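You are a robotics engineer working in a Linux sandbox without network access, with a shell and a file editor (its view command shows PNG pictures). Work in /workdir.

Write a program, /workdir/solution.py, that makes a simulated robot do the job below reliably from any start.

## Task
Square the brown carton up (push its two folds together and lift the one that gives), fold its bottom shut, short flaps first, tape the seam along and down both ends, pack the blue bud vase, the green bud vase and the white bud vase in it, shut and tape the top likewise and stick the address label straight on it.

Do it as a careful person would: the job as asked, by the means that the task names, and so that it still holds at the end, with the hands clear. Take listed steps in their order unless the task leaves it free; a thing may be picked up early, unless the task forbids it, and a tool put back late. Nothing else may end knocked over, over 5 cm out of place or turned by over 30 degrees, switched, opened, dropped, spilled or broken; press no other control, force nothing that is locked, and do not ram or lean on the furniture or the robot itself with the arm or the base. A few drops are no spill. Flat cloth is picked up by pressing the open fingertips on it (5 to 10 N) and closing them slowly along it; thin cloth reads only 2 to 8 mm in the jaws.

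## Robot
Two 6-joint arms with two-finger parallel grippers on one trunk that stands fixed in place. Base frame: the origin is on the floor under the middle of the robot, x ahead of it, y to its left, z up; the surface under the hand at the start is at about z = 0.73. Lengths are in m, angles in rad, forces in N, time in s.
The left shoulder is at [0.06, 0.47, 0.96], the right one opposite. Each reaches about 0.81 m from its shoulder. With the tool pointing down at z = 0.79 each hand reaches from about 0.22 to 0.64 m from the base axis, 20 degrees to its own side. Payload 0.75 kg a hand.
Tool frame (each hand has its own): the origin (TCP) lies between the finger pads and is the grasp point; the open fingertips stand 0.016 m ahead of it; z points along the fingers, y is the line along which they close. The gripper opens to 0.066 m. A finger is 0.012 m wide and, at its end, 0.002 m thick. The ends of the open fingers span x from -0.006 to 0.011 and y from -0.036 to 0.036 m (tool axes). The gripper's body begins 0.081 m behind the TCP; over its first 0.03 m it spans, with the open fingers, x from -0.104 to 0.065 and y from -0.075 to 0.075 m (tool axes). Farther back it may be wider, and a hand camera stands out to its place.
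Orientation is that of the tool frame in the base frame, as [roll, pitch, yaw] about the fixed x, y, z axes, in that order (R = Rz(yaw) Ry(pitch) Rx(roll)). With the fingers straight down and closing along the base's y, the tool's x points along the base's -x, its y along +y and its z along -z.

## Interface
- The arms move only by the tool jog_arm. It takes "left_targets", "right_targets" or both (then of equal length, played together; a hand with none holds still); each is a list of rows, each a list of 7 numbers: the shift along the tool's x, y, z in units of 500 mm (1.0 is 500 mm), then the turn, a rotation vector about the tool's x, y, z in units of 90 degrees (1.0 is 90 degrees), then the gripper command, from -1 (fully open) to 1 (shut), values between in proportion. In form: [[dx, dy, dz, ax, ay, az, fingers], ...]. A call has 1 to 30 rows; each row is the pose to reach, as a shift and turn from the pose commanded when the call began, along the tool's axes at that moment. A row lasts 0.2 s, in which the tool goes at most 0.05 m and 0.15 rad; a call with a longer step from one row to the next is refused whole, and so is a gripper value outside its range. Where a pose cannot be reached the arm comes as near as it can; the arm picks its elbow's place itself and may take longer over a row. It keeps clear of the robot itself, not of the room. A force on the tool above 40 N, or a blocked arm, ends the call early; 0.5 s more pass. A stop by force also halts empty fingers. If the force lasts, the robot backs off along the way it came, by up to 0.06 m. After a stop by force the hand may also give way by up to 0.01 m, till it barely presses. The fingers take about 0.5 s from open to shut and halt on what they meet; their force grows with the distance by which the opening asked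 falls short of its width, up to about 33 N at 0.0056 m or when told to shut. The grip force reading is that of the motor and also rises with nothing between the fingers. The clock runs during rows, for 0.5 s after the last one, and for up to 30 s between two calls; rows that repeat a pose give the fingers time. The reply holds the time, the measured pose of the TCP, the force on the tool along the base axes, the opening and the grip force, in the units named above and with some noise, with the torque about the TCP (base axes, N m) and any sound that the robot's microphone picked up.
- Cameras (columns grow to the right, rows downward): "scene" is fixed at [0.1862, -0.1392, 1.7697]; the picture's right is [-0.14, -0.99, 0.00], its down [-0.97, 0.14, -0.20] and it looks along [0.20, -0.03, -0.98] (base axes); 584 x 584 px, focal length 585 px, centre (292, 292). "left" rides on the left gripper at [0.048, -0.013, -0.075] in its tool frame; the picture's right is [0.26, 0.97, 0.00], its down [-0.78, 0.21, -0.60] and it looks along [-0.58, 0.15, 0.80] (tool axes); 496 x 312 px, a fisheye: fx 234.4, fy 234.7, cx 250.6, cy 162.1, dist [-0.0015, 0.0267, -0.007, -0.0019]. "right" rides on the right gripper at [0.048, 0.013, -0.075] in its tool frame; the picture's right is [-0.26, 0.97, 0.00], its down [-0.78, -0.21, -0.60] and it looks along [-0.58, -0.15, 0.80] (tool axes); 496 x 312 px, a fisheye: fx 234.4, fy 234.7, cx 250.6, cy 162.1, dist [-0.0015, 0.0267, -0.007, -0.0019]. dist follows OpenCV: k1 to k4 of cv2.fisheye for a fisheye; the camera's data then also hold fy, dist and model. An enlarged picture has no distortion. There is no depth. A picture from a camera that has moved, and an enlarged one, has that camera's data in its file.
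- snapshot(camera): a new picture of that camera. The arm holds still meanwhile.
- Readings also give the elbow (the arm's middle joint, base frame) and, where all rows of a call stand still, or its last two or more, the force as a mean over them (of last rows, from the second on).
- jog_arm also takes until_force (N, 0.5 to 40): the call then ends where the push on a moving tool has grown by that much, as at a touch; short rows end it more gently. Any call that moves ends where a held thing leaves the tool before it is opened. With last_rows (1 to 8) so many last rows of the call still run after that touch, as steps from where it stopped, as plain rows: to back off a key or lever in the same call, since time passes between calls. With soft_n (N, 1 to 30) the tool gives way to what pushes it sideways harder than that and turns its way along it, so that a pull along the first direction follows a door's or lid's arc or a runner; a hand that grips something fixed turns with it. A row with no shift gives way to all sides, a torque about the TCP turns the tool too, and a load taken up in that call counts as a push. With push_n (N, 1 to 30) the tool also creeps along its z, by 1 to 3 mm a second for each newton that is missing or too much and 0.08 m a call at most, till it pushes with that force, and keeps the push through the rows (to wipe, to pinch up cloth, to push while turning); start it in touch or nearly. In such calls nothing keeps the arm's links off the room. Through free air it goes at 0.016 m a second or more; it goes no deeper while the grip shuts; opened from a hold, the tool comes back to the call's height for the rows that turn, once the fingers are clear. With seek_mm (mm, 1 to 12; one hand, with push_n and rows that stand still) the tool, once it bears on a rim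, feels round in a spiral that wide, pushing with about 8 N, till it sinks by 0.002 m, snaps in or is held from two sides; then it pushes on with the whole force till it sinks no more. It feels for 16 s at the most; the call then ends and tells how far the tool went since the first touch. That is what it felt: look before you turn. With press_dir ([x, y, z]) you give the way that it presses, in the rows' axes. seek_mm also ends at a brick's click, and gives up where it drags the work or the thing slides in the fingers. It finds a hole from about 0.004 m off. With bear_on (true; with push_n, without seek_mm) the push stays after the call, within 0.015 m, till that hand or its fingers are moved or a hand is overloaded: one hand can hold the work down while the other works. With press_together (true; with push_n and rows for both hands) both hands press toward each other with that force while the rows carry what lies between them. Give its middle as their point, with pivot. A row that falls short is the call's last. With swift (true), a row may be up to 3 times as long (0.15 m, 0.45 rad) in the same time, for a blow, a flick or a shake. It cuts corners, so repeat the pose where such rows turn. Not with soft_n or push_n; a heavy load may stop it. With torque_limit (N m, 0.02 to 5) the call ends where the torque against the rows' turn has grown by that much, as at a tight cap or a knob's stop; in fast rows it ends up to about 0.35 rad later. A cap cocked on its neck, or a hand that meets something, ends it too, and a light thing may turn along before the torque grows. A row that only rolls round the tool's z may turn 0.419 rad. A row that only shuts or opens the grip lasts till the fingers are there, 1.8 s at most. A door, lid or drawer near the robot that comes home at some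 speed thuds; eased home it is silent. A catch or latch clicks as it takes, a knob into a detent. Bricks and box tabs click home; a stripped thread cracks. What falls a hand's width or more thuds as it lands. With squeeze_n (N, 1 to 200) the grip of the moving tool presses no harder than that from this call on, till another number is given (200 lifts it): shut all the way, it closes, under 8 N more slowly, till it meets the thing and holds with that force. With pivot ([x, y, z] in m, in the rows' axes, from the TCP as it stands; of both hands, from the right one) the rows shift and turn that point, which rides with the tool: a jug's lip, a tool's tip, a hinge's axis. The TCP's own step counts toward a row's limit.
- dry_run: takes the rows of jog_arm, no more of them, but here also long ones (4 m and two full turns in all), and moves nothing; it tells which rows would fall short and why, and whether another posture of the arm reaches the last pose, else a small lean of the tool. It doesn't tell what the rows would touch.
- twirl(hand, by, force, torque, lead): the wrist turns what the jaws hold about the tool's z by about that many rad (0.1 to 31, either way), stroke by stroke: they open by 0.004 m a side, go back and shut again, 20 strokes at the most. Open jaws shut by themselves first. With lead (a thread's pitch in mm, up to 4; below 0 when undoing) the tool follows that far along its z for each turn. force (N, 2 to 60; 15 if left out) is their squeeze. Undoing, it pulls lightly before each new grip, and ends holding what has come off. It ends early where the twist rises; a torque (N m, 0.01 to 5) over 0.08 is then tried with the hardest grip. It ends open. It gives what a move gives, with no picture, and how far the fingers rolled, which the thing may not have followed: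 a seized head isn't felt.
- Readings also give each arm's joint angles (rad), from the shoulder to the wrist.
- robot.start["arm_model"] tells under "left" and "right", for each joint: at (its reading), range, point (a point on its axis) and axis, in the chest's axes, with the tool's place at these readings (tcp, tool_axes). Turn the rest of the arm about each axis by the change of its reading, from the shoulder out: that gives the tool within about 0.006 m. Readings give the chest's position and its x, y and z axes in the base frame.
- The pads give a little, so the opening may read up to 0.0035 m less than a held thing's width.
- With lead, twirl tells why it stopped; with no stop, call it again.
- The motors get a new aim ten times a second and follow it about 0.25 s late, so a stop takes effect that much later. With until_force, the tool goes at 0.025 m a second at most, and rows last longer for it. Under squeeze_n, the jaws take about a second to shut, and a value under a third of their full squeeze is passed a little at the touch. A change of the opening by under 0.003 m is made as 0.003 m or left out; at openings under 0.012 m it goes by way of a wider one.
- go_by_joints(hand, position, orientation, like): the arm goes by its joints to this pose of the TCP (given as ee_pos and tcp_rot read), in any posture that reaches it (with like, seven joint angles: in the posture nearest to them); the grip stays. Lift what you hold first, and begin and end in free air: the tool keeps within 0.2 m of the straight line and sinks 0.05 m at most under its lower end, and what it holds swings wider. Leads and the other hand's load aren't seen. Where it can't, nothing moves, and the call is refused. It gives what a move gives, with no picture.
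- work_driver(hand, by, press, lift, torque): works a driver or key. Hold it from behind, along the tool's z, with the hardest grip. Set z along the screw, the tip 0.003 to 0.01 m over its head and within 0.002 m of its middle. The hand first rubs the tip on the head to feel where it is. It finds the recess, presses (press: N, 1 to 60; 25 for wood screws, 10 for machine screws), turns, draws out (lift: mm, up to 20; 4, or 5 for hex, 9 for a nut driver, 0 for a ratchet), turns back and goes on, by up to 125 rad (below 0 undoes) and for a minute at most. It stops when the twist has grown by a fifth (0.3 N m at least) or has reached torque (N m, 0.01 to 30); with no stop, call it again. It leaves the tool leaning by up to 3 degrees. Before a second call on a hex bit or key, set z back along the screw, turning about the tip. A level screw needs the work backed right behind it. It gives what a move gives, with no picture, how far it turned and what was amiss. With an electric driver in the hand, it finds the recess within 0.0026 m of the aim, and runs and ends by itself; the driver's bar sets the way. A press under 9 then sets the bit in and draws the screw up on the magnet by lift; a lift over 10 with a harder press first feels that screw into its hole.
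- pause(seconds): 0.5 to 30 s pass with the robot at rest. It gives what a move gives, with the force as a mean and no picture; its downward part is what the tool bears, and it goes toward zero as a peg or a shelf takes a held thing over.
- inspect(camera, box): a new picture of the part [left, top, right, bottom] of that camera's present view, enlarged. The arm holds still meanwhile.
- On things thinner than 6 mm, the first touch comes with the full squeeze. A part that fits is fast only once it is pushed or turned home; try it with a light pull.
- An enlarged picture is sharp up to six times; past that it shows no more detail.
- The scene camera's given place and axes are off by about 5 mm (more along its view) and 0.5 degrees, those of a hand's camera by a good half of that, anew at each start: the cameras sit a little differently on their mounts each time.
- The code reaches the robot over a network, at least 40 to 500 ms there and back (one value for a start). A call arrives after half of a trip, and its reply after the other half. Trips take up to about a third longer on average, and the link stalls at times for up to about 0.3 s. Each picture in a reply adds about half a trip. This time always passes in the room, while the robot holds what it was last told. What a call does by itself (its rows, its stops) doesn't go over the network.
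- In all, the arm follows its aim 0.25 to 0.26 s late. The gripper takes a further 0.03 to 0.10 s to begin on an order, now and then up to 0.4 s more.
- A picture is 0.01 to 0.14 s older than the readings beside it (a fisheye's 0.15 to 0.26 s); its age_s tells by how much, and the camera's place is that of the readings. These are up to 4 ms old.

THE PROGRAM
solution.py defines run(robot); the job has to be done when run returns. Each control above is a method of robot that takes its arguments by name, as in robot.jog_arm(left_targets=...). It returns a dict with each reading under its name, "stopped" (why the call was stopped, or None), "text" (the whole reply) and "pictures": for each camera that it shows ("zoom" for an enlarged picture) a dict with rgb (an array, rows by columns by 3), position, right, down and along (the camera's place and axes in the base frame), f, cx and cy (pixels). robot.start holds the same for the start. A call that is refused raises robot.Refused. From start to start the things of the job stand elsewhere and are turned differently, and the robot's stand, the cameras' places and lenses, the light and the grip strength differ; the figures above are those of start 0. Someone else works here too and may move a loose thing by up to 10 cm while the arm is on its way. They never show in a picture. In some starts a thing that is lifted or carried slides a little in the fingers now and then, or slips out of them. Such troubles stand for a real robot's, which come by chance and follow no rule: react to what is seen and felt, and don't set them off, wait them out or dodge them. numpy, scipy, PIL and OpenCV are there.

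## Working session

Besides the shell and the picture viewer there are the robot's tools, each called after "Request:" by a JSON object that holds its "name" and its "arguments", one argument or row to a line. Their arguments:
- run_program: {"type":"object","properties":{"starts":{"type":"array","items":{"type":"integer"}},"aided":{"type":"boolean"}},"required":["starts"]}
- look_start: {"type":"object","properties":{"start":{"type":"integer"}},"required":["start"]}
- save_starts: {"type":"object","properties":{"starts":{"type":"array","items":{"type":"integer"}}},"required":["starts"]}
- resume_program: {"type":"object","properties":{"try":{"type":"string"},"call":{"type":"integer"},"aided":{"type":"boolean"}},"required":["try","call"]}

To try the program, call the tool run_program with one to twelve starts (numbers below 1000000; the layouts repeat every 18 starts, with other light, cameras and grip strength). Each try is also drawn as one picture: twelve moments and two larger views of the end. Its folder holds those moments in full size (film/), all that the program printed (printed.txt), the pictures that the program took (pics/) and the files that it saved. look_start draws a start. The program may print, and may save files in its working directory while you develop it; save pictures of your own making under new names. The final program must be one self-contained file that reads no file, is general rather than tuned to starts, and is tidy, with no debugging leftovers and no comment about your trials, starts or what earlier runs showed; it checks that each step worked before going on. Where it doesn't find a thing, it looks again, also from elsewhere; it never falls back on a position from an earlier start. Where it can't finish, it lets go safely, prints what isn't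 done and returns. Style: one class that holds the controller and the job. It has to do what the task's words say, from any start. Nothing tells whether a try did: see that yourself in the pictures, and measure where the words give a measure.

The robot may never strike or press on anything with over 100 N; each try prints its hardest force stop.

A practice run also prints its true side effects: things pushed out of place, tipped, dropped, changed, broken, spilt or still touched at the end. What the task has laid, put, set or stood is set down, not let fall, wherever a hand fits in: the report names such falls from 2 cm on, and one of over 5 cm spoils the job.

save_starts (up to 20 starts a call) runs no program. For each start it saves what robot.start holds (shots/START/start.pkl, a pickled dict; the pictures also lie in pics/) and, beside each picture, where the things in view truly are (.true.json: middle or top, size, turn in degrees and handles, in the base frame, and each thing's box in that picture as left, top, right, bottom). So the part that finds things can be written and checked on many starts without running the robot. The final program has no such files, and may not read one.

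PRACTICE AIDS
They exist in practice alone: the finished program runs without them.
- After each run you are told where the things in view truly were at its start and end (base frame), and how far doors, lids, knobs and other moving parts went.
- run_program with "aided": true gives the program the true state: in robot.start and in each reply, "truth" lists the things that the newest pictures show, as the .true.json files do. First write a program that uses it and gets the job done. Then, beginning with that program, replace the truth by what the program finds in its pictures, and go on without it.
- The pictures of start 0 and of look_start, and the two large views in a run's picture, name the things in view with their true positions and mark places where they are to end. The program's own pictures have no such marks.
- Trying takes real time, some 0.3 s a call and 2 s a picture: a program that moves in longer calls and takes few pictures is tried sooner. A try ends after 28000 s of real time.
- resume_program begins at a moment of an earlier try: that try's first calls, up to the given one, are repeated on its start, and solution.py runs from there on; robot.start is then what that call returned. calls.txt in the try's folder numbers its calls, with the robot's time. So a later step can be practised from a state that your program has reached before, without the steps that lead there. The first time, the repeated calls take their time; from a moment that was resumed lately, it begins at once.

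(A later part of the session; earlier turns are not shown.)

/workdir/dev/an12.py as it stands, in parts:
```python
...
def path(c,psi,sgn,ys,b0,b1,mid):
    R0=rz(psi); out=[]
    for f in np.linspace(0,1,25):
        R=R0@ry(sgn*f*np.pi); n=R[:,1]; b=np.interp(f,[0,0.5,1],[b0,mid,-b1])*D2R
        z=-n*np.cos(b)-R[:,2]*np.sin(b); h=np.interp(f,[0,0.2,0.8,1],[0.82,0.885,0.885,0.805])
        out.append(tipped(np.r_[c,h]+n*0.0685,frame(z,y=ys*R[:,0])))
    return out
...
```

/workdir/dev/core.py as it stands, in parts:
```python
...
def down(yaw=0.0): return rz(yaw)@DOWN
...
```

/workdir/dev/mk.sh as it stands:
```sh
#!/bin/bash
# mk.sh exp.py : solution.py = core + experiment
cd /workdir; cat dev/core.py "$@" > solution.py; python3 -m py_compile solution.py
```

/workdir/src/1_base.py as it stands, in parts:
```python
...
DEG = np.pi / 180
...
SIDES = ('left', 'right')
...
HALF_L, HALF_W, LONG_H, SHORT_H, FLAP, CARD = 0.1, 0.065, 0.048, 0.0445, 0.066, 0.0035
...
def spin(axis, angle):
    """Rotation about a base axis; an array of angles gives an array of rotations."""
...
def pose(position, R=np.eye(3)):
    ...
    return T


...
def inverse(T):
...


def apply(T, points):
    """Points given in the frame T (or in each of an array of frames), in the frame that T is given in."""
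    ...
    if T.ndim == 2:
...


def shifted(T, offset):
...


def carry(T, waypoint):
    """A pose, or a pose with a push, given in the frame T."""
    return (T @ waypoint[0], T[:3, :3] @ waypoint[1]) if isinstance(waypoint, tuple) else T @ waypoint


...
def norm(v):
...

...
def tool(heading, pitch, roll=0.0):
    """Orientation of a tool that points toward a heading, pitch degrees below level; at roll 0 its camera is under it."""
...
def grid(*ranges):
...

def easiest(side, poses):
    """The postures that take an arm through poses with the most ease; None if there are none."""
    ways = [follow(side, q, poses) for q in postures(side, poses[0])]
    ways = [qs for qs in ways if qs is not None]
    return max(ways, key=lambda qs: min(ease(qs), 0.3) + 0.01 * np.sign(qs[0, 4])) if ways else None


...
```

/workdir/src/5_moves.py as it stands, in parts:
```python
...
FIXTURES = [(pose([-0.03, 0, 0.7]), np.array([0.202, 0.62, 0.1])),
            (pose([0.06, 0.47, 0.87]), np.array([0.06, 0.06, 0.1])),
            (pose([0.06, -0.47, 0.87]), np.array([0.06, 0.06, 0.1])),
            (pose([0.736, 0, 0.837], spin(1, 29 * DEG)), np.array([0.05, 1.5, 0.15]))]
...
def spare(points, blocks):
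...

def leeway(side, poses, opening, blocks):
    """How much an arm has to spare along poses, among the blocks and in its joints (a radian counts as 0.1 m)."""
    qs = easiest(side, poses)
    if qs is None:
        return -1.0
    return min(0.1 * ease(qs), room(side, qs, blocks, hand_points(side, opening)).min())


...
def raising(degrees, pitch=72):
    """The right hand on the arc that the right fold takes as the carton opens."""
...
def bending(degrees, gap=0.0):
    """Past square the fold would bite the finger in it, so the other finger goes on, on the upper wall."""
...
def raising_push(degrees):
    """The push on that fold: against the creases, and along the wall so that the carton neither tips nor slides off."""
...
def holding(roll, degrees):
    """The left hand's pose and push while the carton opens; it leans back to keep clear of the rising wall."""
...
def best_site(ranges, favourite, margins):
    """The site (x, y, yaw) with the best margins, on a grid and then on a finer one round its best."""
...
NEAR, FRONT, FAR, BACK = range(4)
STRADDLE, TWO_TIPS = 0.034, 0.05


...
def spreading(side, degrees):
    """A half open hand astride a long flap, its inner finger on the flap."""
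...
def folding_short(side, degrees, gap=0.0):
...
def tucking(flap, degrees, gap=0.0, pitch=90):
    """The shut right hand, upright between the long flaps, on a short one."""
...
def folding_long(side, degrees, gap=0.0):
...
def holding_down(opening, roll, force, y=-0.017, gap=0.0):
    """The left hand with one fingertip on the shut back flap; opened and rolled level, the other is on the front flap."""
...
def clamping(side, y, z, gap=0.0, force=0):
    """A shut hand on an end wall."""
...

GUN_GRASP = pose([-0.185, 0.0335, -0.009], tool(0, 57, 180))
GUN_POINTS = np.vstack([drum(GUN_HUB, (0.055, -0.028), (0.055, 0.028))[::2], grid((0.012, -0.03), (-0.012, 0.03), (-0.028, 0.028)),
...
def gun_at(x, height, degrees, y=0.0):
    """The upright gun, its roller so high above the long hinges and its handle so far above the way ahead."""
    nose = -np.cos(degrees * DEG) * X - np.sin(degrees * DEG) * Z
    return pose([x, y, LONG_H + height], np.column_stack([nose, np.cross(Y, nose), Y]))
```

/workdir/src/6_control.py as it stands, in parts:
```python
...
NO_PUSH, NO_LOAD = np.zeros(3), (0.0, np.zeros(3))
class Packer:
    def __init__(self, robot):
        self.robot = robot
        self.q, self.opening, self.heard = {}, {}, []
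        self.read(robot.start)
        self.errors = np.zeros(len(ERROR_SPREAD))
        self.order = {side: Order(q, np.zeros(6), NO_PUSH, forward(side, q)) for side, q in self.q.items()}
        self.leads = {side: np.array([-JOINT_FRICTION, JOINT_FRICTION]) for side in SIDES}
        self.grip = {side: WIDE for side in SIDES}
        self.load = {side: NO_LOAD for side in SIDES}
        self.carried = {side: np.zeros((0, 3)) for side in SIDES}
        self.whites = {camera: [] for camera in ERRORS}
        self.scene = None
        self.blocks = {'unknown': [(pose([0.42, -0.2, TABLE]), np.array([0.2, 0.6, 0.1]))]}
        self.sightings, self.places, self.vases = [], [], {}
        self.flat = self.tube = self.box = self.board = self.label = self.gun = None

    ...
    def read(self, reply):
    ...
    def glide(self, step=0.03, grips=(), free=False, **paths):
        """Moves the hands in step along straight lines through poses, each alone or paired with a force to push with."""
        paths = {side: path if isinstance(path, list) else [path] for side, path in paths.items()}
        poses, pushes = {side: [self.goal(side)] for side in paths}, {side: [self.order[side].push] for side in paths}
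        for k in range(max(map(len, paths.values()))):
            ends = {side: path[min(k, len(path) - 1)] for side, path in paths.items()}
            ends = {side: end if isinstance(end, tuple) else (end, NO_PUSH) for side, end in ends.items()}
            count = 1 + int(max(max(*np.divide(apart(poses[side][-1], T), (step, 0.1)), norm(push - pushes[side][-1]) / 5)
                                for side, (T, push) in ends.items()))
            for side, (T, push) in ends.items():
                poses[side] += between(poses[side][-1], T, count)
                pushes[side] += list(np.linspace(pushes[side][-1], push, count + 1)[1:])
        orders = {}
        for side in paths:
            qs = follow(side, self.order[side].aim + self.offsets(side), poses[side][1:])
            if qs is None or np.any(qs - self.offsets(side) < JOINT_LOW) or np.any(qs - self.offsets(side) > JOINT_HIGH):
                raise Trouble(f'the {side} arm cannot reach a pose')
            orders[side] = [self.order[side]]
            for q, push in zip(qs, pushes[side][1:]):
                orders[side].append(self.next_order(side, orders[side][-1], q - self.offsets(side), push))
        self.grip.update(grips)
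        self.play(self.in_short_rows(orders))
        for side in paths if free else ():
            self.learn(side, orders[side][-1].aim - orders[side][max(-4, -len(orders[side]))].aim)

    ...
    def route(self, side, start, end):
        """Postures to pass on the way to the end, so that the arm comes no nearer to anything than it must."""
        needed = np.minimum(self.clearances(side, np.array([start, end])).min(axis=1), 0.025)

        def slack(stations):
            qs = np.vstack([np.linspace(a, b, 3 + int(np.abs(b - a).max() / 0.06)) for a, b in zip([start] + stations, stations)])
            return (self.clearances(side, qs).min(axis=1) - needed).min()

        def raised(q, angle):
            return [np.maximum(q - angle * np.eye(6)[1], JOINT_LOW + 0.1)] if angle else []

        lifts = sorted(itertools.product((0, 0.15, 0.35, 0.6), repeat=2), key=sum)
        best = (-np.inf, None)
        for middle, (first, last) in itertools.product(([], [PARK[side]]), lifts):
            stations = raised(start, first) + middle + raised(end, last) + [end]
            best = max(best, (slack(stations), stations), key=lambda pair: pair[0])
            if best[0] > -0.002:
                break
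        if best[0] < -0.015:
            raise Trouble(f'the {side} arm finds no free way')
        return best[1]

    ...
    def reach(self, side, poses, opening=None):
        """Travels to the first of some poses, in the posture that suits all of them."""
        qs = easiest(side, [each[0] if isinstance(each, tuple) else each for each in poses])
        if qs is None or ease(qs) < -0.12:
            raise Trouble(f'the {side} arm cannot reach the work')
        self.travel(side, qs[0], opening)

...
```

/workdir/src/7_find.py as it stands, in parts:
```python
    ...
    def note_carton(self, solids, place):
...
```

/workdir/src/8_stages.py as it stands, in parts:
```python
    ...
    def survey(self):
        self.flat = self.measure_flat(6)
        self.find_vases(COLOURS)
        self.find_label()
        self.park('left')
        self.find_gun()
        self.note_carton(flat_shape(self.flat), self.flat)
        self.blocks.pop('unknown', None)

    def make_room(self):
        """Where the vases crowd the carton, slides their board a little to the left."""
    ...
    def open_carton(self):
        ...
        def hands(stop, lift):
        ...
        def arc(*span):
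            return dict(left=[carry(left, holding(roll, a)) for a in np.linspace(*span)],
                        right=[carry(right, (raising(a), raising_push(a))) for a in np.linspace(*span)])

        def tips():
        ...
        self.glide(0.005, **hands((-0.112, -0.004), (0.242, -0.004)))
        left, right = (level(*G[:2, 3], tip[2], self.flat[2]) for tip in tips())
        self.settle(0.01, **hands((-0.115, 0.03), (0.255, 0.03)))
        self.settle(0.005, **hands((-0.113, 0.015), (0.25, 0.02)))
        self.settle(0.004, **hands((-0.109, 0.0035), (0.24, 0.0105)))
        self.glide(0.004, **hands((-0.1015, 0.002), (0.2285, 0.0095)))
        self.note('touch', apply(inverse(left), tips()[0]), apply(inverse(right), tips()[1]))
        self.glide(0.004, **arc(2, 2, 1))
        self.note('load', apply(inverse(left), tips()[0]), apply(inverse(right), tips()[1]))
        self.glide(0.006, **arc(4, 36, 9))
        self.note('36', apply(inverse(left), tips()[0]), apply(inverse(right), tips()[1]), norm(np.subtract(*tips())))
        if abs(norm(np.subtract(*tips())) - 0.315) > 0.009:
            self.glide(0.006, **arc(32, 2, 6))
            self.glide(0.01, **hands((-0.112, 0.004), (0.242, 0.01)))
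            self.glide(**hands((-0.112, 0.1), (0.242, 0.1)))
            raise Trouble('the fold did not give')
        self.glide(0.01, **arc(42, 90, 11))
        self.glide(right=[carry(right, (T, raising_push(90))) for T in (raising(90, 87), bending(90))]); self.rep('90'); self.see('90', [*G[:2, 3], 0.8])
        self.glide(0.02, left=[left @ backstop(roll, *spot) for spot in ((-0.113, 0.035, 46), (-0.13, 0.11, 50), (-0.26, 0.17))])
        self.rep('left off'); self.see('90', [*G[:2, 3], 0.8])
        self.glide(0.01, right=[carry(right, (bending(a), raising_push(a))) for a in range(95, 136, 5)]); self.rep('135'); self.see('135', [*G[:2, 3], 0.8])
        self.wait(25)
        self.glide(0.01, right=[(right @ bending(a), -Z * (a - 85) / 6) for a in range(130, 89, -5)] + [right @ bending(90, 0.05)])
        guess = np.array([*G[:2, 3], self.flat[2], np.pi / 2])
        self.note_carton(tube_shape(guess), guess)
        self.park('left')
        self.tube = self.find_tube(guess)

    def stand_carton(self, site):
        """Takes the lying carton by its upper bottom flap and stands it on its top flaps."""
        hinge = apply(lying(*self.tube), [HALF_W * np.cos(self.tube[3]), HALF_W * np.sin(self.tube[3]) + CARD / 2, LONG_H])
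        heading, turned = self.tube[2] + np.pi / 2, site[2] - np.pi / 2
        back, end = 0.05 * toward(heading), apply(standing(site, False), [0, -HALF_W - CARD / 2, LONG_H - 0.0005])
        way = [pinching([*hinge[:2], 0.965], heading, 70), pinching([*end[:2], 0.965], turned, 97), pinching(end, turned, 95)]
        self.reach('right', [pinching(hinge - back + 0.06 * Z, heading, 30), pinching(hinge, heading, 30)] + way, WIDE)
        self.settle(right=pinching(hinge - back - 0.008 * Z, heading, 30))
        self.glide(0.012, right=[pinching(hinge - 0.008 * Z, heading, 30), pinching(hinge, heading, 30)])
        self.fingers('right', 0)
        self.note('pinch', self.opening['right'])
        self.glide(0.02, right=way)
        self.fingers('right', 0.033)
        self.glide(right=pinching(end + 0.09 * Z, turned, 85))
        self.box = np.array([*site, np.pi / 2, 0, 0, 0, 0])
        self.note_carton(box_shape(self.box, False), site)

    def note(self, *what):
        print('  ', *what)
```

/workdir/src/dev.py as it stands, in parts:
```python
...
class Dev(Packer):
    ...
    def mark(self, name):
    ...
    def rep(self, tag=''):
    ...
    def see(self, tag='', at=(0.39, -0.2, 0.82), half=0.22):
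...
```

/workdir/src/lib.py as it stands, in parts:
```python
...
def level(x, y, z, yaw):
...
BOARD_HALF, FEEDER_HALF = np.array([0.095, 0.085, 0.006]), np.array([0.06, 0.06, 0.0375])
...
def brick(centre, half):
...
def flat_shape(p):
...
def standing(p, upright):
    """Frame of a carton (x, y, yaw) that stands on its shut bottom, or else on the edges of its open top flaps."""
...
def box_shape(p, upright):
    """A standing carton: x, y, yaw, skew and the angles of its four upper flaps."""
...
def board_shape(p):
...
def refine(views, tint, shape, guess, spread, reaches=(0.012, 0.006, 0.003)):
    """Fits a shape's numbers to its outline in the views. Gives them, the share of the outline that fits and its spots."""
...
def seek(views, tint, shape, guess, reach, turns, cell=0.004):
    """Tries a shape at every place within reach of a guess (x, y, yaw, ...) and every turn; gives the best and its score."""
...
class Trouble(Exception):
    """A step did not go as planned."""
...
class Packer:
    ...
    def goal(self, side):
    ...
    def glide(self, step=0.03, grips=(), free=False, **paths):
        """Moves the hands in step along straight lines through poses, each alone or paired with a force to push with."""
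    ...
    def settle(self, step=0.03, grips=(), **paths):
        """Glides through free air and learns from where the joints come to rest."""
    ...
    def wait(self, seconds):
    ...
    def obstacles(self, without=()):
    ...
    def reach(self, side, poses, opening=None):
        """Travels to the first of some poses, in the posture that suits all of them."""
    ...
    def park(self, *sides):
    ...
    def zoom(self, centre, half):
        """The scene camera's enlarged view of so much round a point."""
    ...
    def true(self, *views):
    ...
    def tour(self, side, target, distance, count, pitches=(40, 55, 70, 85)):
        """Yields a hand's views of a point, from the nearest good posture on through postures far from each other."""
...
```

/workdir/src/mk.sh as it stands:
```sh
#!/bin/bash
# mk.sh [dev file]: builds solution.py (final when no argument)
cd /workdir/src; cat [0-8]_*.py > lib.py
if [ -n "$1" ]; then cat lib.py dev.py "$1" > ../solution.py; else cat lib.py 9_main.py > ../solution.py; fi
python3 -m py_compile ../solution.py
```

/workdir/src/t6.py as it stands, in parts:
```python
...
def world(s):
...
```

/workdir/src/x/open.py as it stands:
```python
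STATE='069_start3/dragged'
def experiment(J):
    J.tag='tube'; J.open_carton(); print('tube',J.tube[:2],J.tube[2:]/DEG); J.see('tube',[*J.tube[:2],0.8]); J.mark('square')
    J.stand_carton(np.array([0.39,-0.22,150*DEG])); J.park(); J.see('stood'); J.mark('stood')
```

```bash
cd /workdir/src && python3 - <<'E'
s=open('1_base.py').read()
s=s.replace('''def carry(T, waypoint):
    """A pose, or a pose with a push, given in the frame T."""
    return (T @ waypoint[0], T[:3, :3] @ waypoint[1]) if isinstance(waypoint, tuple) else T @ waypoint
''','''def split(waypoint):
    """Pose and push of a waypoint, which is a pose alone or a pose with a force to push with."""
    return waypoint if isinstance(waypoint, tuple) else (waypoint, np.zeros(3))


def carry(T, waypoints):
    """Waypoints given in the frame T, in the frame that T is given in."""
    return [(T @ place, T[:3, :3] @ push) for place, push in map(split, waypoints)]


def raised(waypoint, height):
    return shifted(split(waypoint)[0], height * Z)
''')
s=s.replace('''def easiest(side, poses):
    """The postures that take an arm through poses with the most ease; None if there are none."""
    ways =''','''def easiest(side, waypoints):
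    """The postures that take an arm through waypoints with the most ease; None if there are none."""
    poses = [split(waypoint)[0] for waypoint in waypoints]
    ways =''')
open('1_base.py','w').write(s)
s=open('6_control.py').read()
s=s.replace("""            ends = {side: path[min(k, len(path) - 1)] for side, path in paths.items()}
            ends = {side: end if isinstance(end, tuple) else (end, NO_PUSH) for side, end in ends.items()}
""","""            ends = {side: split(path[min(k, len(path) - 1)]) for side, path in paths.items()}
""")
s=s.replace("""        qs = easiest(side, [each[0] if isinstance(each, tuple) else each for each in poses])""","""        qs = easiest(side, poses)""")
s=s.replace("def raised(q, angle):","def lifted(q, angle):").replace("raised(start, first) + middle + raised(end, last)","lifted(start, first) + middle + lifted(end, last)")
s=s.replace("self.board = self.label = self.gun = None","self.board = self.label = self.gun = self.edge = self.site = None\n        self.upright = False")
open('6_control.py','w').write(s)
s=open('5_moves.py').read()
s=s.replace("def leeway(side, poses, opening, blocks):","def leeway(side, poses, opening, blocks):")
s=s.replace("GUN_GRASP = pose([-0.185, 0.0335, -0.009], tool(0, 57, 180))","GUN_GRASP = pose([-0.185, 0.0335, -0.009], tool(0, 54, 180))")
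s=s.replace('''    """The upright gun, its roller so high above the long hinges and its handle so far above the way ahead."""
    nose = -np.cos(degrees * DEG) * X - np.sin(degrees * DEG) * Z
    return pose([x, y, LONG_H + height], np.column_stack([nose, np.cross(Y, nose), Y]))
''','''    """The upright gun, its roller so high above the long hinges and its handle so far above the way ahead.

    On top of the carton it leans a little, which keeps the wrist from straightening."""
    nose = -np.cos(degrees * DEG) * X - np.sin(degrees * DEG) * Z
    lean = spin(0, np.interp(abs(x), [0.05, 0.11], [4, 0]) * DEG)
    return pose([x, y, LONG_H + height], lean @ np.column_stack([nose, np.cross(Y, nose), Y]))


CARTON_ROOM = grid(np.linspace(-0.11, 0.11, 7), (-0.1, 0.1), (0, 0.04, 0.08)) - Z * (LONG_H + CARD)
WORK_POSES = {'left': [[spreading('left', 18), spreading('left', -28)],
                       [folding_short('left', 0, 0.03), folding_short('left', 95)],
                       [folding_long('left', -10, 0.02), folding_long('left', 90), holding_down(TWO_TIPS, 0, 0)],
                       [clamping('left', 0, 0.08, 0.03), clamping('left', 0, 0.02, 0.025), clamping('left', 0, 0.02)]],
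              'right': [[folding_short('right', 0, 0.03), tucking(FAR, 90), tucking(NEAR, 135)],
                        [folding_long('right', -10, 0.02), folding_long('right', 90)],
                        [clamping('right', 0, 0.08, 0.03), clamping('right', 0, 0.02, 0.025), clamping('right', 0, 0.02)]]}


def work_margins(site, blocks, edge):
    """Yields the margins (m) that the work on the standing carton would have at a site, with the table's edge at x = edge."""
    frames = [standing(site, upright) for upright in (True, False)]
    yield 0.03 - 0.03 * norm(site[:2] - WORK_SITE[:2]) - 0.005 * abs(site[2] - WORK_SITE[2])
    yield apply(frames[0], [HALF_L, HALF_W, 0])[0] - edge + 0.03
    yield spare(apply(frames[0], CARTON_ROOM), blocks) + 0.01
    for side in SIDES:
        for k, way in enumerate(WORK_POSES[side], 1):
            for frame in frames[:1] if k == len(WORK_POSES[side]) else frames:
                yield leeway(side, carry(frame, way), STRADDLE, blocks)


def plan_work(blocks, edge):
    ranges = np.arange(0.37, 0.45, 0.015), np.arange(-0.26, -0.15, 0.015), np.arange(130, 165, 6) * DEG
    return best_site(ranges, WORK_SITE, lambda site: work_margins(site, blocks, edge))
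''')
s=s.replace("STRADDLE, TWO_TIPS = 0.034, 0.05","STRADDLE, TWO_TIPS = 0.034, 0.05\nWORK_SITE = np.array([0.4, -0.19, 147 * DEG])")
open('5_moves.py','w').write(s)
s=open('8_stages.py').read()
s=s.replace("left=[carry(left, holding(roll, a)) for a in np.linspace(*span)]","left=carry(left, [holding(roll, a) for a in np.linspace(*span)])")
s=s.replace("right=[carry(right, (raising(a), raising_push(a))) for a in np.linspace(*span)]","right=carry(right, [(raising(a), raising_push(a)) for a in np.linspace(*span)])")
s=s.replace("right=[carry(right, (T, raising_push(90))) for T in (raising(90, 87), bending(90))]); self.rep('90'); self.see('90', [*G[:2, 3], 0.8])","right=carry(right, [(T, raising_push(90)) for T in (raising(90, 87), bending(90))]))")
s=s.replace("        self.rep('left off'); self.see('90', [*G[:2, 3], 0.8])\n","")
s=s.replace("right=[carry(right, (bending(a), raising_push(a))) for a in range(95, 136, 5)]); self.rep('135'); self.see('135', [*G[:2, 3], 0.8])","right=carry(right, [(bending(a), raising_push(a)) for a in range(95, 136, 5)]))")
s=s.replace("        self.note('load', apply(inverse(left), tips()[0]), apply(inverse(right), tips()[1]))\n","")
s=s.replace("        self.blocks.pop('unknown', None)\n","        self.blocks.pop('unknown', None)\n        self.edge = min(np.vstack(flat_shape(self.flat) + board_shape(self.board))[:, 0].min(), 0.295)\n")
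open('8_stages.py','w').write(s)
E
cat > t10.py <<'E'
from t6 import *
for s in range(18):
    place,B,T=world(s); edge=min(0.295,np.vstack(flat_shape(place))[:,0].min(), apply(B['board'][0][0],brick(0*Z,BOARD_HALF))[:,0].min())
    for slide in (0,0.04) if s in(0,3,4,7,11,12,14) else (0,):
        blocks=[(shifted(T,Y*slide*(k in(0,1,2,'board'))),h) for k,b in B.items() for T,h in b]+FIXTURES; t0=time.time()
        site,m=plan_work(blocks,edge); print(s,slide,'%.3f'%edge,site[:2],round(site[2]/DEG),np.round(np.array(list(work_margins(site,blocks,edge)))*1000).astype(int),'%.1fs'%(time.time()-t0))
E
./mk.sh x/open.py; python3 t10.py
```

```text
0 0 0.273 [ 0.4 -0.2] 148 [30 37 12 32 26 18 25 22 30 32 32 16 38 44 40] 0.2s
0 0.04 0.273 [ 0.385 -0.205] 144 [29 23 25 34 30 22 32 21 29 27 48 42 29 38 49] 0.4s
1 0 0.248 [ 0.39 -0.18] 144 [29 53 80 43 48 31 42 30 39 30 43 34 34 33 47] 1.4s
2 0 0.295 [ 0.405 -0.2  ] 144 [29 21 20 32 26 22 31 18 22 34 39 25 36 39 43] 0.4s
3 0 0.294 [ 0.415 -0.185] 142 [29 32 12 37 36 28 38 20 26 13 33 16 40 33 42] 0.2s
3 0.04 0.294 [ 0.4  -0.21] 146 [29 17 19 28 17 15 20 16 18 31 40 26 35 43 43] 0.3s
4 0 0.278 [ 0.385 -0.2  ] 148 [29 18 12 35 31 20 29 25 34 21 42 32 33 41 45] 0.2s
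4 0.04 0.278 [ 0.4   -0.185] 142 [29 33 12 40 42 30 40 24 33 27 42 32 35 31 46] 0.2s
5 0 0.256 [ 0.39 -0.18] 144 [29 45 80 43 48 31 42 30 39 30 43 34 34 33 47] 1.3s
6 0 0.245 [ 0.39  -0.185] 146 [30 56 29 41 44 28 38 29 38 28 41 29 35 38 45] 0.9s
7 0 0.219 [ 0.4   -0.185] 142 [29 92 12 40 42 30 40 24 33 27 42 32 35 31 46] 0.3s
7 0.04 0.219 [ 0.385 -0.195] 144 [29 77 29 38 39 26 36 25 34 27 47 42 30 37 49] 1.1s
8 0 0.270 [ 0.39 -0.18] 144 [29 31 80 43 48 31 42 30 39 30 43 34 34 33 47] 1.1s
9 0 0.263 [ 0.39 -0.18] 144 [29 38 80 43 48 31 42 30 39 30 43 34 34 33 47] 1.2s
10 0 0.232 [ 0.39 -0.18] 144 [29 69 80 43 48 31 42 30 39 30 43 34 34 33 47] 1.4s
11 0 0.243 [ 0.385 -0.195] 144 [29 53 24 38 39 26 36 25 34 27 47 42 30 37 49] 0.5s
11 0.04 0.243 [ 0.385 -0.195] 144 [29 53 24 38 39 26 36 25 34 27 47 42 30 37 49] 0.6s
12 0 0.212 [ 0.365 -0.215] 144 [28 64 19 33 28 20 29 22 30 18 56 48 18 31 55] 0.6s
12 0.04 0.212 [ 0.365 -0.215] 144 [28 64 19 33 28 20 29 22 30 18 56 48 18 31 55] 0.9s
13 0 0.258 [ 0.39 -0.19] 144 [29 43 27 39 41 28 38 26 35 31 44 36 33 36 47] 0.8s
14 0 0.266 [ 0.375 -0.215] 144 [29 20 19 32 24 19 27 20 25 21 53 45 25 34 52] 0.5s
14 0.04 0.266 [ 0.39  -0.185] 146 [30 35 28 41 44 28 38 29 38 28 41 29 35 38 45] 0.5s
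15 0 0.231 [ 0.39 -0.18] 144 [29 70 56 43 48 31 42 30 39 30 43 34 34 33 47] 1.4s
16 0 0.234 [ 0.39 -0.18] 144 [29 67 80 43 48 31 42 30 39 30 43 34 34 33 47] 1.4s
17 0 0.295 [ 0.41  -0.185] 142 [29 26 71 38 38 29 39 22 29 26 37 22 38 32 44] 1.7s
```

```bash
cd /workdir/src && python3 - <<'E'
s=open('5_moves.py').read()
s=s.replace("CARTON_ROOM = grid(np.linspace(-0.11, 0.11, 7), (-0.1, 0.1), (0, 0.04, 0.08)) - Z * (LONG_H + CARD)",
"CARTON_ROOM = np.vstack([grid(np.linspace(-0.105, 0.105, 7), (-half, half), [height - LONG_H])\n                         for half, height in ((0.07, 0.004), (0.08, 0.04), (0.1, 0.075))])")
s=s.replace("yield spare(apply(frames[0], CARTON_ROOM), blocks) + 0.01","yield spare(apply(frames[0], CARTON_ROOM), blocks)")
open('5_moves.py','w').write(s)
s=open('8_stages.py').read()
s=s.replace("        self.box = np.array([*site, np.pi / 2, 0, 0, 0, 0])\n        self.note_carton(box_shape(self.box, False), site)\n","        self.note_box(site, 0, 0)\n")
s=s.replace("""    def note(self, *what):
        print('  ', *what)
""","""    # ------------------------------------------------------------ shutting the flaps

    def bring(self, waypoints, opening=0):
        \"\"\"Brings both hands to the start of their ways in the carton's frame, coming from above. Gives that frame.\"\"\"
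        frame = standing(self.box, self.upright)
        for side, way in waypoints.items():
            self.reach(side, carry(frame, [raised(way[0], 0.06)] + way), opening)
        self.settle(0.02, **{side: carry(frame, [raised(way[0], 0.03)]) for side, way in waypoints.items()})
        if not self.box_is_at(self.box):
            raise Trouble('the carton has been moved')
        self.settle(0.01, **{side: carry(frame, [split(way[0])[0]]) for side, way in waypoints.items()})
        return frame

    def both(self, frame, step, waypoint, *spans):
        \"\"\"Glides both hands through a waypoint function's values for each of the arguments in spans.\"\"\"
        self.glide(step, **{side: carry(frame, [waypoint(side, *np.atleast_1d(each)) for each in spans]) for side in SIDES})

    def lift_off(self, *sides, height=0.07):
        self.glide(**{side: shifted(self.goal(side), height * Z) for side in sides or SIDES})

    def spread_flaps(self):
        \"\"\"Bends the long flaps outward, since the short ones cannot pass them where they lean in.\"\"\"
        leans = {'left': self.box[4 + BACK] / DEG, 'right': self.box[4 + FRONT] / DEG}
        frame = self.bring({side: [spreading(side, leans[side] + 18), spreading(side, -28)] for side in SIDES}, STRADDLE)
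        self.glide(0.006, **{side: carry(frame, [spreading(side, leans[side])]) for side in SIDES})
        self.both(frame, 0.006, spreading, -14, -28); self.rep('spread'); self.see('spread')
        self.wait(6)
        self.both(frame, 0.008, spreading, -14, 9)
        self.lift_off()
        self.note_box(self.box, 0, -7)

    def fold_short_flaps(self):
        \"\"\"Folds both short flaps in together, then bends each far down, so that it springs back only to level.\"\"\"
        frame = self.bring({'left': [folding_short('left', 0, 0.02), folding_short('left', 95)],
                            'right': [folding_short('right', 0, 0.02), tucking(FAR, 90), tucking(NEAR, 135)]})
        self.both(frame, 0.008, folding_short, *np.linspace(0, 95, 11)); self.rep('short'); self.see('short')
        for flap in (FAR, NEAR):
            self.glide(0.008, right=carry(frame, [tucking(flap, a) for a in range(95 if flap == FAR else 45, 136, 10)])); self.rep('tuck'); self.see('tuck')
            self.wait(18)
            self.glide(0.01, right=carry(frame, [tucking(flap, 120), *(tucking(flap, a)[0] for a in (105, 90, 75))]))
            if flap == FAR:
                self.glide(0.01, left=carry(frame, [folding_short('left', a)[0] for a in (80, 65, 50, 35)]))
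                self.glide(left=shifted(self.goal('left'), frame[:3, :3] @ [0.1, -0.03, 0.05])); self.see('released')
                self.glide(right=carry(frame, [raised(tucking(FAR, 75), 0.04), tucking(NEAR, 45, 0.015)[0]]))
        self.lift_off('right', height=0.1)
        self.note_box(self.box, 88, -5)

    def fold_long_flaps(self):
        \"\"\"Folds both long flaps in together and leaves the left hand holding them down.\"\"\"
        start = min(self.box[4 + FRONT], self.box[4 + BACK], 0) / DEG
        frame = self.bring({side: [folding_long(side, start, 0.015), folding_long(side, 90)] for side in SIDES})
        self.both(frame, 0.008, folding_long, *np.linspace(start, 90, 11)); self.rep('long'); self.see('long')
        self.wait(6)
        self.glide(left=carry(frame, [holding_down(0, 0, 8), holding_down(0, -10, 8)]))
        for opening in np.linspace(0, TWO_TIPS, 5)[1:]:
            self.glide(grips={'left': opening}, left=carry(frame, [holding_down(opening, -10, 8)]))
        self.glide(left=carry(frame, [holding_down(TWO_TIPS, 0, 10)])); self.rep('two'); self.see('two')
        self.glide(left=carry(frame, [holding_down(TWO_TIPS, 0, 18)]), right=carry(frame, [folding_long('right', 90)[0]]))
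        self.glide(right=shifted(self.goal('right'), frame[:3, :3] @ [0, 0.05, 0.07])); self.rep('held'); self.see('held')
        self.note_box(self.box, 90, 90)

    def note(self, *what):
        print('  ', *what)
""")
open('8_stages.py','w').write(s)
s=open('7_find.py').read()
s=s.rstrip('\n')+'''

    def note_box(self, place, short, long):
        """Notes where the carton is expected to stand, square, with its short and long flaps at these angles."""
        self.box = np.array([*place[:3], np.pi / 2, *np.array([short, long, short, long]) * DEG])
        self.note_carton(box_shape(self.box, self.upright), self.box)

    def fit_box(self, views, guess, reaches=(0.015, 0.008, 0.004, 0.003)):
        spread = [0.02, 0.02, 0.1, 0.05] + [0.15] * 4
        return refine(views, 'brown', lambda p: box_shape(p, self.upright), guess, spread, reaches)[:2]

    def find_box(self):
        """Measures the standing carton near where it is expected, from the scene camera and both hands."""
        self.park()
        centre = standing(self.box, self.upright)[:3, 3] + 0.03 * Z
        views = [self.zoom(centre, 0.25)]
        guess, _ = seek(self.true(*views), 'brown', lambda p: box_shape(p, self.upright), self.box, 0.12, np.arange(-40, 41, 4) * DEG)
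        self.note_carton(box_shape(guess, self.upright), guess)
        for side in SIDES:
            views += self.tour(side, standing(guess, self.upright)[:3, 3], 0.36, 1, (40, 50, 60))
            self.park(side)
        box, share = self.fit_box(self.true(*views), guess)
        self.note('box', box[:2], box[2:] / DEG, share)
        if share < 0.5:
            raise Trouble('the standing carton was not found')
        self.box = box
        self.note_carton(box_shape(box, self.upright), box)

    def box_is_at(self, box):
        now, share = self.fit_box(self.true(self.zoom(standing(box, self.upright)[:3, 3], 0.22)), box, (0.015, 0.006))
        self.note('still', (now - box)[:2] * 1000, (now - box)[2:] / DEG, share)
        return share > 0.45 and norm(now[:2] - box[:2]) < 0.006 and abs(now[2] - box[2]) < 3 * DEG

'''
open('7_find.py','w').write(s)
E
cat > x/flaps.py <<'E'
STATE='075_start3/square'
def experiment(J):
    J.edge=0.294
    J.site,m=plan_work(J.obstacles(['carton']),J.edge); print(J.site,m)
    J.stand_carton(J.site); J.find_box(); J.see('stood'); J.mark('stood')
    J.spread_flaps(); J.find_box(); J.see('spread')
    J.fold_short_flaps(); J.find_box(); J.see('short'); J.mark('short')
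    J.fold_long_flaps(); J.mark('held')
E
./mk.sh x/flaps.py
```

```text
(no output)
```

Request:
{"name": "resume_program", "arguments": {
  "try": "075_start3",
  "call": 137,
  "aided": true
}}

```text
start 3: the program ran to its end; ended at 415 s after 110 calls; force stops 0; side effects: parcel back bottom is still touched; parcel front bottom is still touched; picture: runs/076_start3/film.png
truly, at the start (base frame, m): bud vase middle [0.38, 0.05, 0.777], turned 71.0 degrees; brown carton inside top [0.447, -0.244, 0.798], turned -109.0 degrees; bud vase middle [0.356, -0.044, 0.777], turned 71.0 degrees; bud vase middle [0.447, -0.019, 0.777], turned 71.0 degrees; address label middle [0.59, 0.017, 0.805], turned -110.0 degrees; brown carton back bottom flap middle [0.368, -0.354, 0.74], turned to 0.0 degrees (shut 90.0, open 0.0); brown carton back wall middle [0.445, -0.38, 0.74], turned to 178.0 degrees (shut 90.0, open 0.0); brown carton front bottom flap middle [0.41, -0.231, 0.732], turned to 0.0 degrees (shut 90.0, open 0.0); brown carton left bottom flap middle [0.425, -0.199, 0.738], turned to 0.0 degrees (shut 90.0, open 0.0); brown carton left wall middle [0.498, -0.224, 0.738], turned to 2.0 degrees (shut 90.0, open 0.0); brown carton back top flap middle [0.522, -0.407, 0.74], turned to 0.0 degrees (shut 90.0, open 0.0); brown carton front top flap middle [0.564, -0.284, 0.732], turned to 0.0 degrees (shut 90.0, open 0.0); brown carton left top flap middle [0.571, -0.249, 0.738], turned to 0.0 degrees (shut 90.0, open 0.0); vase board middle [0.405, -0.01, 0.736], turned -109.0 degrees; red tape gun middle [0.47, -0.57, 0.759], turned -10.0 degrees
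truly, at the end (base frame, m): brown carton middle [0.339, -0.235, 0.844], turned -35.0 degrees; bud vase middle [0.393, 0.086, 0.777], turned 71.0 degrees; brown carton inside top [0.378, -0.181, 0.886], turned -35.0 degrees; bud vase middle [0.369, -0.007, 0.777], turned 71.0 degrees; bud vase middle [0.46, 0.017, 0.777], turned 71.0 degrees; address label middle [0.59, 0.017, 0.805], turned -110.0 degrees; brown carton left bottom flap middle [0.322, -0.141, 0.888], turned to 90.1 degrees (shut 90.0, open 0.0); brown carton back bottom flap middle [0.398, -0.153, 0.892], turned to 90.4 degrees (shut 90.0, open 0.0); brown carton front bottom flap middle [0.359, -0.208, 0.892], turned to 90.4 degrees (shut 90.0, open 0.0); brown carton left wall middle [0.295, -0.122, 0.844], turned to 89.7 degrees (shut 90.0, open 0.0); brown carton back wall middle [0.417, -0.126, 0.844], turned to 90.3 degrees (shut 90.0, open 0.0); brown carton right bottom flap middle [0.434, -0.22, 0.888], turned to 90.1 degrees (shut 90.0, open 0.0); brown carton left top flap middle [0.295, -0.122, 0.766], turned to -0.0 degrees (shut 90.0, open 0.0); brown carton right wall middle [0.461, -0.239, 0.844], turned to 89.7 degrees (shut 90.0, open 0.0); brown carton back top flap middle [0.417, -0.126, 0.763], turned to -0.5 degrees (shut 90.0, open 0.0); brown carton front top flap middle [0.34, -0.234, 0.763], turned to 1.9 degrees (shut 90.0, open 0.0)
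truly, parts that move: brown carton back bottom flap turns from 90 (shut) to 0 (open) degrees: 0 at the start, -29.6 to 90.4 on the way, 90.4 at the end; brown carton back wall turns from 90 (shut) to 0 (open) degrees: 178 at the start, 45 to 178 on the way, 90.3 at the end; brown carton front bottom flap turns from 90 (shut) to 0 (open) degrees: 0 at the start, -22.6 to 90.4 on the way, 90.4 at the end; brown carton left bottom flap turns from 90 (shut) to 0 (open) degrees: 0 at the start, 0 to 138.5 on the way, 90.1 at the end; brown carton left wall turns from 90 (shut) to 0 (open) degrees: 2 at the start, 2 to 135.1 on the way, 89.7 at the end; brown carton back top flap turns from 90 (shut) to 0 (open) degrees: 0 at the start, -1 to 1.2 on the way, -0.5 at the end; brown carton front top flap turns from 90 (shut) to 0 (open) degrees: 0 at the start, 0 to 2.5 on the way, 1.9 at the end; brown carton left top flap turns from 90 (shut) to 0 (open) degrees: 0 at the start, 0 to 0 on the way, -0 at the end
 [ 0.391 -0.195  0.844] yaw -35.4 z [ 0.  0. -1.]
   box [ 0.397 -0.197] [143.403  91.455   2.399 -10.356   2.551 -12.318] 0.8121019108280255
 [296] spread: bbf=-14.3 btf=0.9 bw=88.5 fbf=-9.7 ftf=1.5 lbf=-0.0 ltf=-0.0 lw=91.5 rbf=0.0 rw=91.5 box [ 0.392 -0.195  0.844] yaw -36.3 z [-0.  0. -1.]
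   still [-0.178  0.186] [-0.144 -0.207 -4.783 -0.241 -0.119 -0.097] 0.8888888888888888
  short l [ 0.352 -0.159  0.881] e[ 0  4 -9] F[-2 11  6] r [ 0.447 -0.233  0.889] e[ 1 -2  1] F[8 3 7]
 [312] short: bbf=-14.3 btf=1.2 bw=88.8 fbf=-9.7 lbf=108.5 ltf=-0.0 lw=91.2 rbf=93.6 rtf=0.0 rw=91.2 box [ 0.391 -0.195  0.844] yaw -37.0 z [-0.  0. -1.]
  tuck l [ 0.352 -0.16   0.88 ] e[ 1  4 -9] F[-2  8  5] r [ 0.451 -0.237  0.852] e[-3  0 -8] F[1 3 6]
 [314] tuck: bbf=-14.3 btf=1.1 bw=88.4 fbf=-9.7 lbf=109.3 ltf=-0.0 lw=91.6 rbf=140.1 rtf=0.0 rw=91.6 box [ 0.39  -0.194  0.844] yaw -36.6 z [-0.  0. -1.]
 [338] released: bbf=-14.3 btf=1.1 bw=89.4 fbf=-9.7 ftf=1.0 lbf=67.2 lw=90.6 rbf=86.0 rtf=0.0 rw=90.6 box [ 0.391 -0.196  0.844] yaw -36.1 z [ 0. -0. -1.]
  tuck l [ 0.271 -0.065  0.976] e[ 0  1 -2] F[  3 -14  -2] r [ 0.341 -0.158  0.853] e[-2 -3 -7] F[3 1 7]
 [343] tuck: bbf=-14.3 btf=0.9 bw=90.1 fbf=-9.7 ftf=1.1 lbf=137.7 ltf=-0.0 lw=89.9 rbf=85.9 rw=89.9 box [ 0.387 -0.194  0.848] yaw -36.4 z [ 0.04 -0.02 -1.  ]
   box [ 0.383 -0.183] [144.882  88.562  93.946 -10.32   87.988 -14.394] 0.8294010889292196
 [382] short: bbf=-14.3 btf=0.7 bw=90.9 fbf=-9.7 ftf=1.1 lbf=83.6 ltf=-0.0 lw=89.1 rbf=85.7 rw=89.1 box [ 0.378 -0.182  0.844] yaw -35.2 z [-0.  0. -1.]
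MARK short call 226 t 383.2
   still [-0.035  0.672] [ 0.506 -0.24  -1.217 -0.699  0.     3.043] 0.8504672897196262
  long l [ 0.374 -0.159  0.898] e[-2 -1  1] F[  6 -10  13] r [ 0.358 -0.186  0.901] e[1 0 4] F[ 1  2 15]
 [398] long: bbf=90.4 btf=-1.0 bw=90.3 fbf=90.4 ftf=2.5 lbf=90.0 ltf=-0.0 lw=89.7 rbf=90.0 rw=89.7 box [ 0.378 -0.181  0.844] yaw -35.5 z [-0.  0. -1.]
  two l [ 0.349 -0.163  0.898] e[-3  2  1] F[  9 -14   6] r [ 0.358 -0.185  0.9  ] e[0 0 3] F[ 0 -1 11]
 [412] two: bbf=90.4 btf=-0.5 bw=90.3 fbf=90.4 ftf=2.0 lbf=90.1 ltf=-0.0 lw=89.7 rbf=90.1 rw=89.7 box [ 0.378 -0.181  0.844] yaw -35.4 z [-0.  0. -1.]
  held l [ 0.347 -0.161  0.898] e[-5  4  1] F[ 5 -9 14] r [ 0.327 -0.225  0.965] e[-1  1 -1] F[ 8  8 -1]
 [414] held: bbf=90.4 btf=-0.5 bw=90.3 fbf=90.4 ftf=2.0 lbf=90.1 ltf=-0.0 lw=89.7 rbf=90.1 rw=89.7 box [ 0.378 -0.181  0.844] yaw -35.4 z [-0.  0. -1.]
MARK held call 247 t 415.4
end 415.4 calls 247 real 88
```

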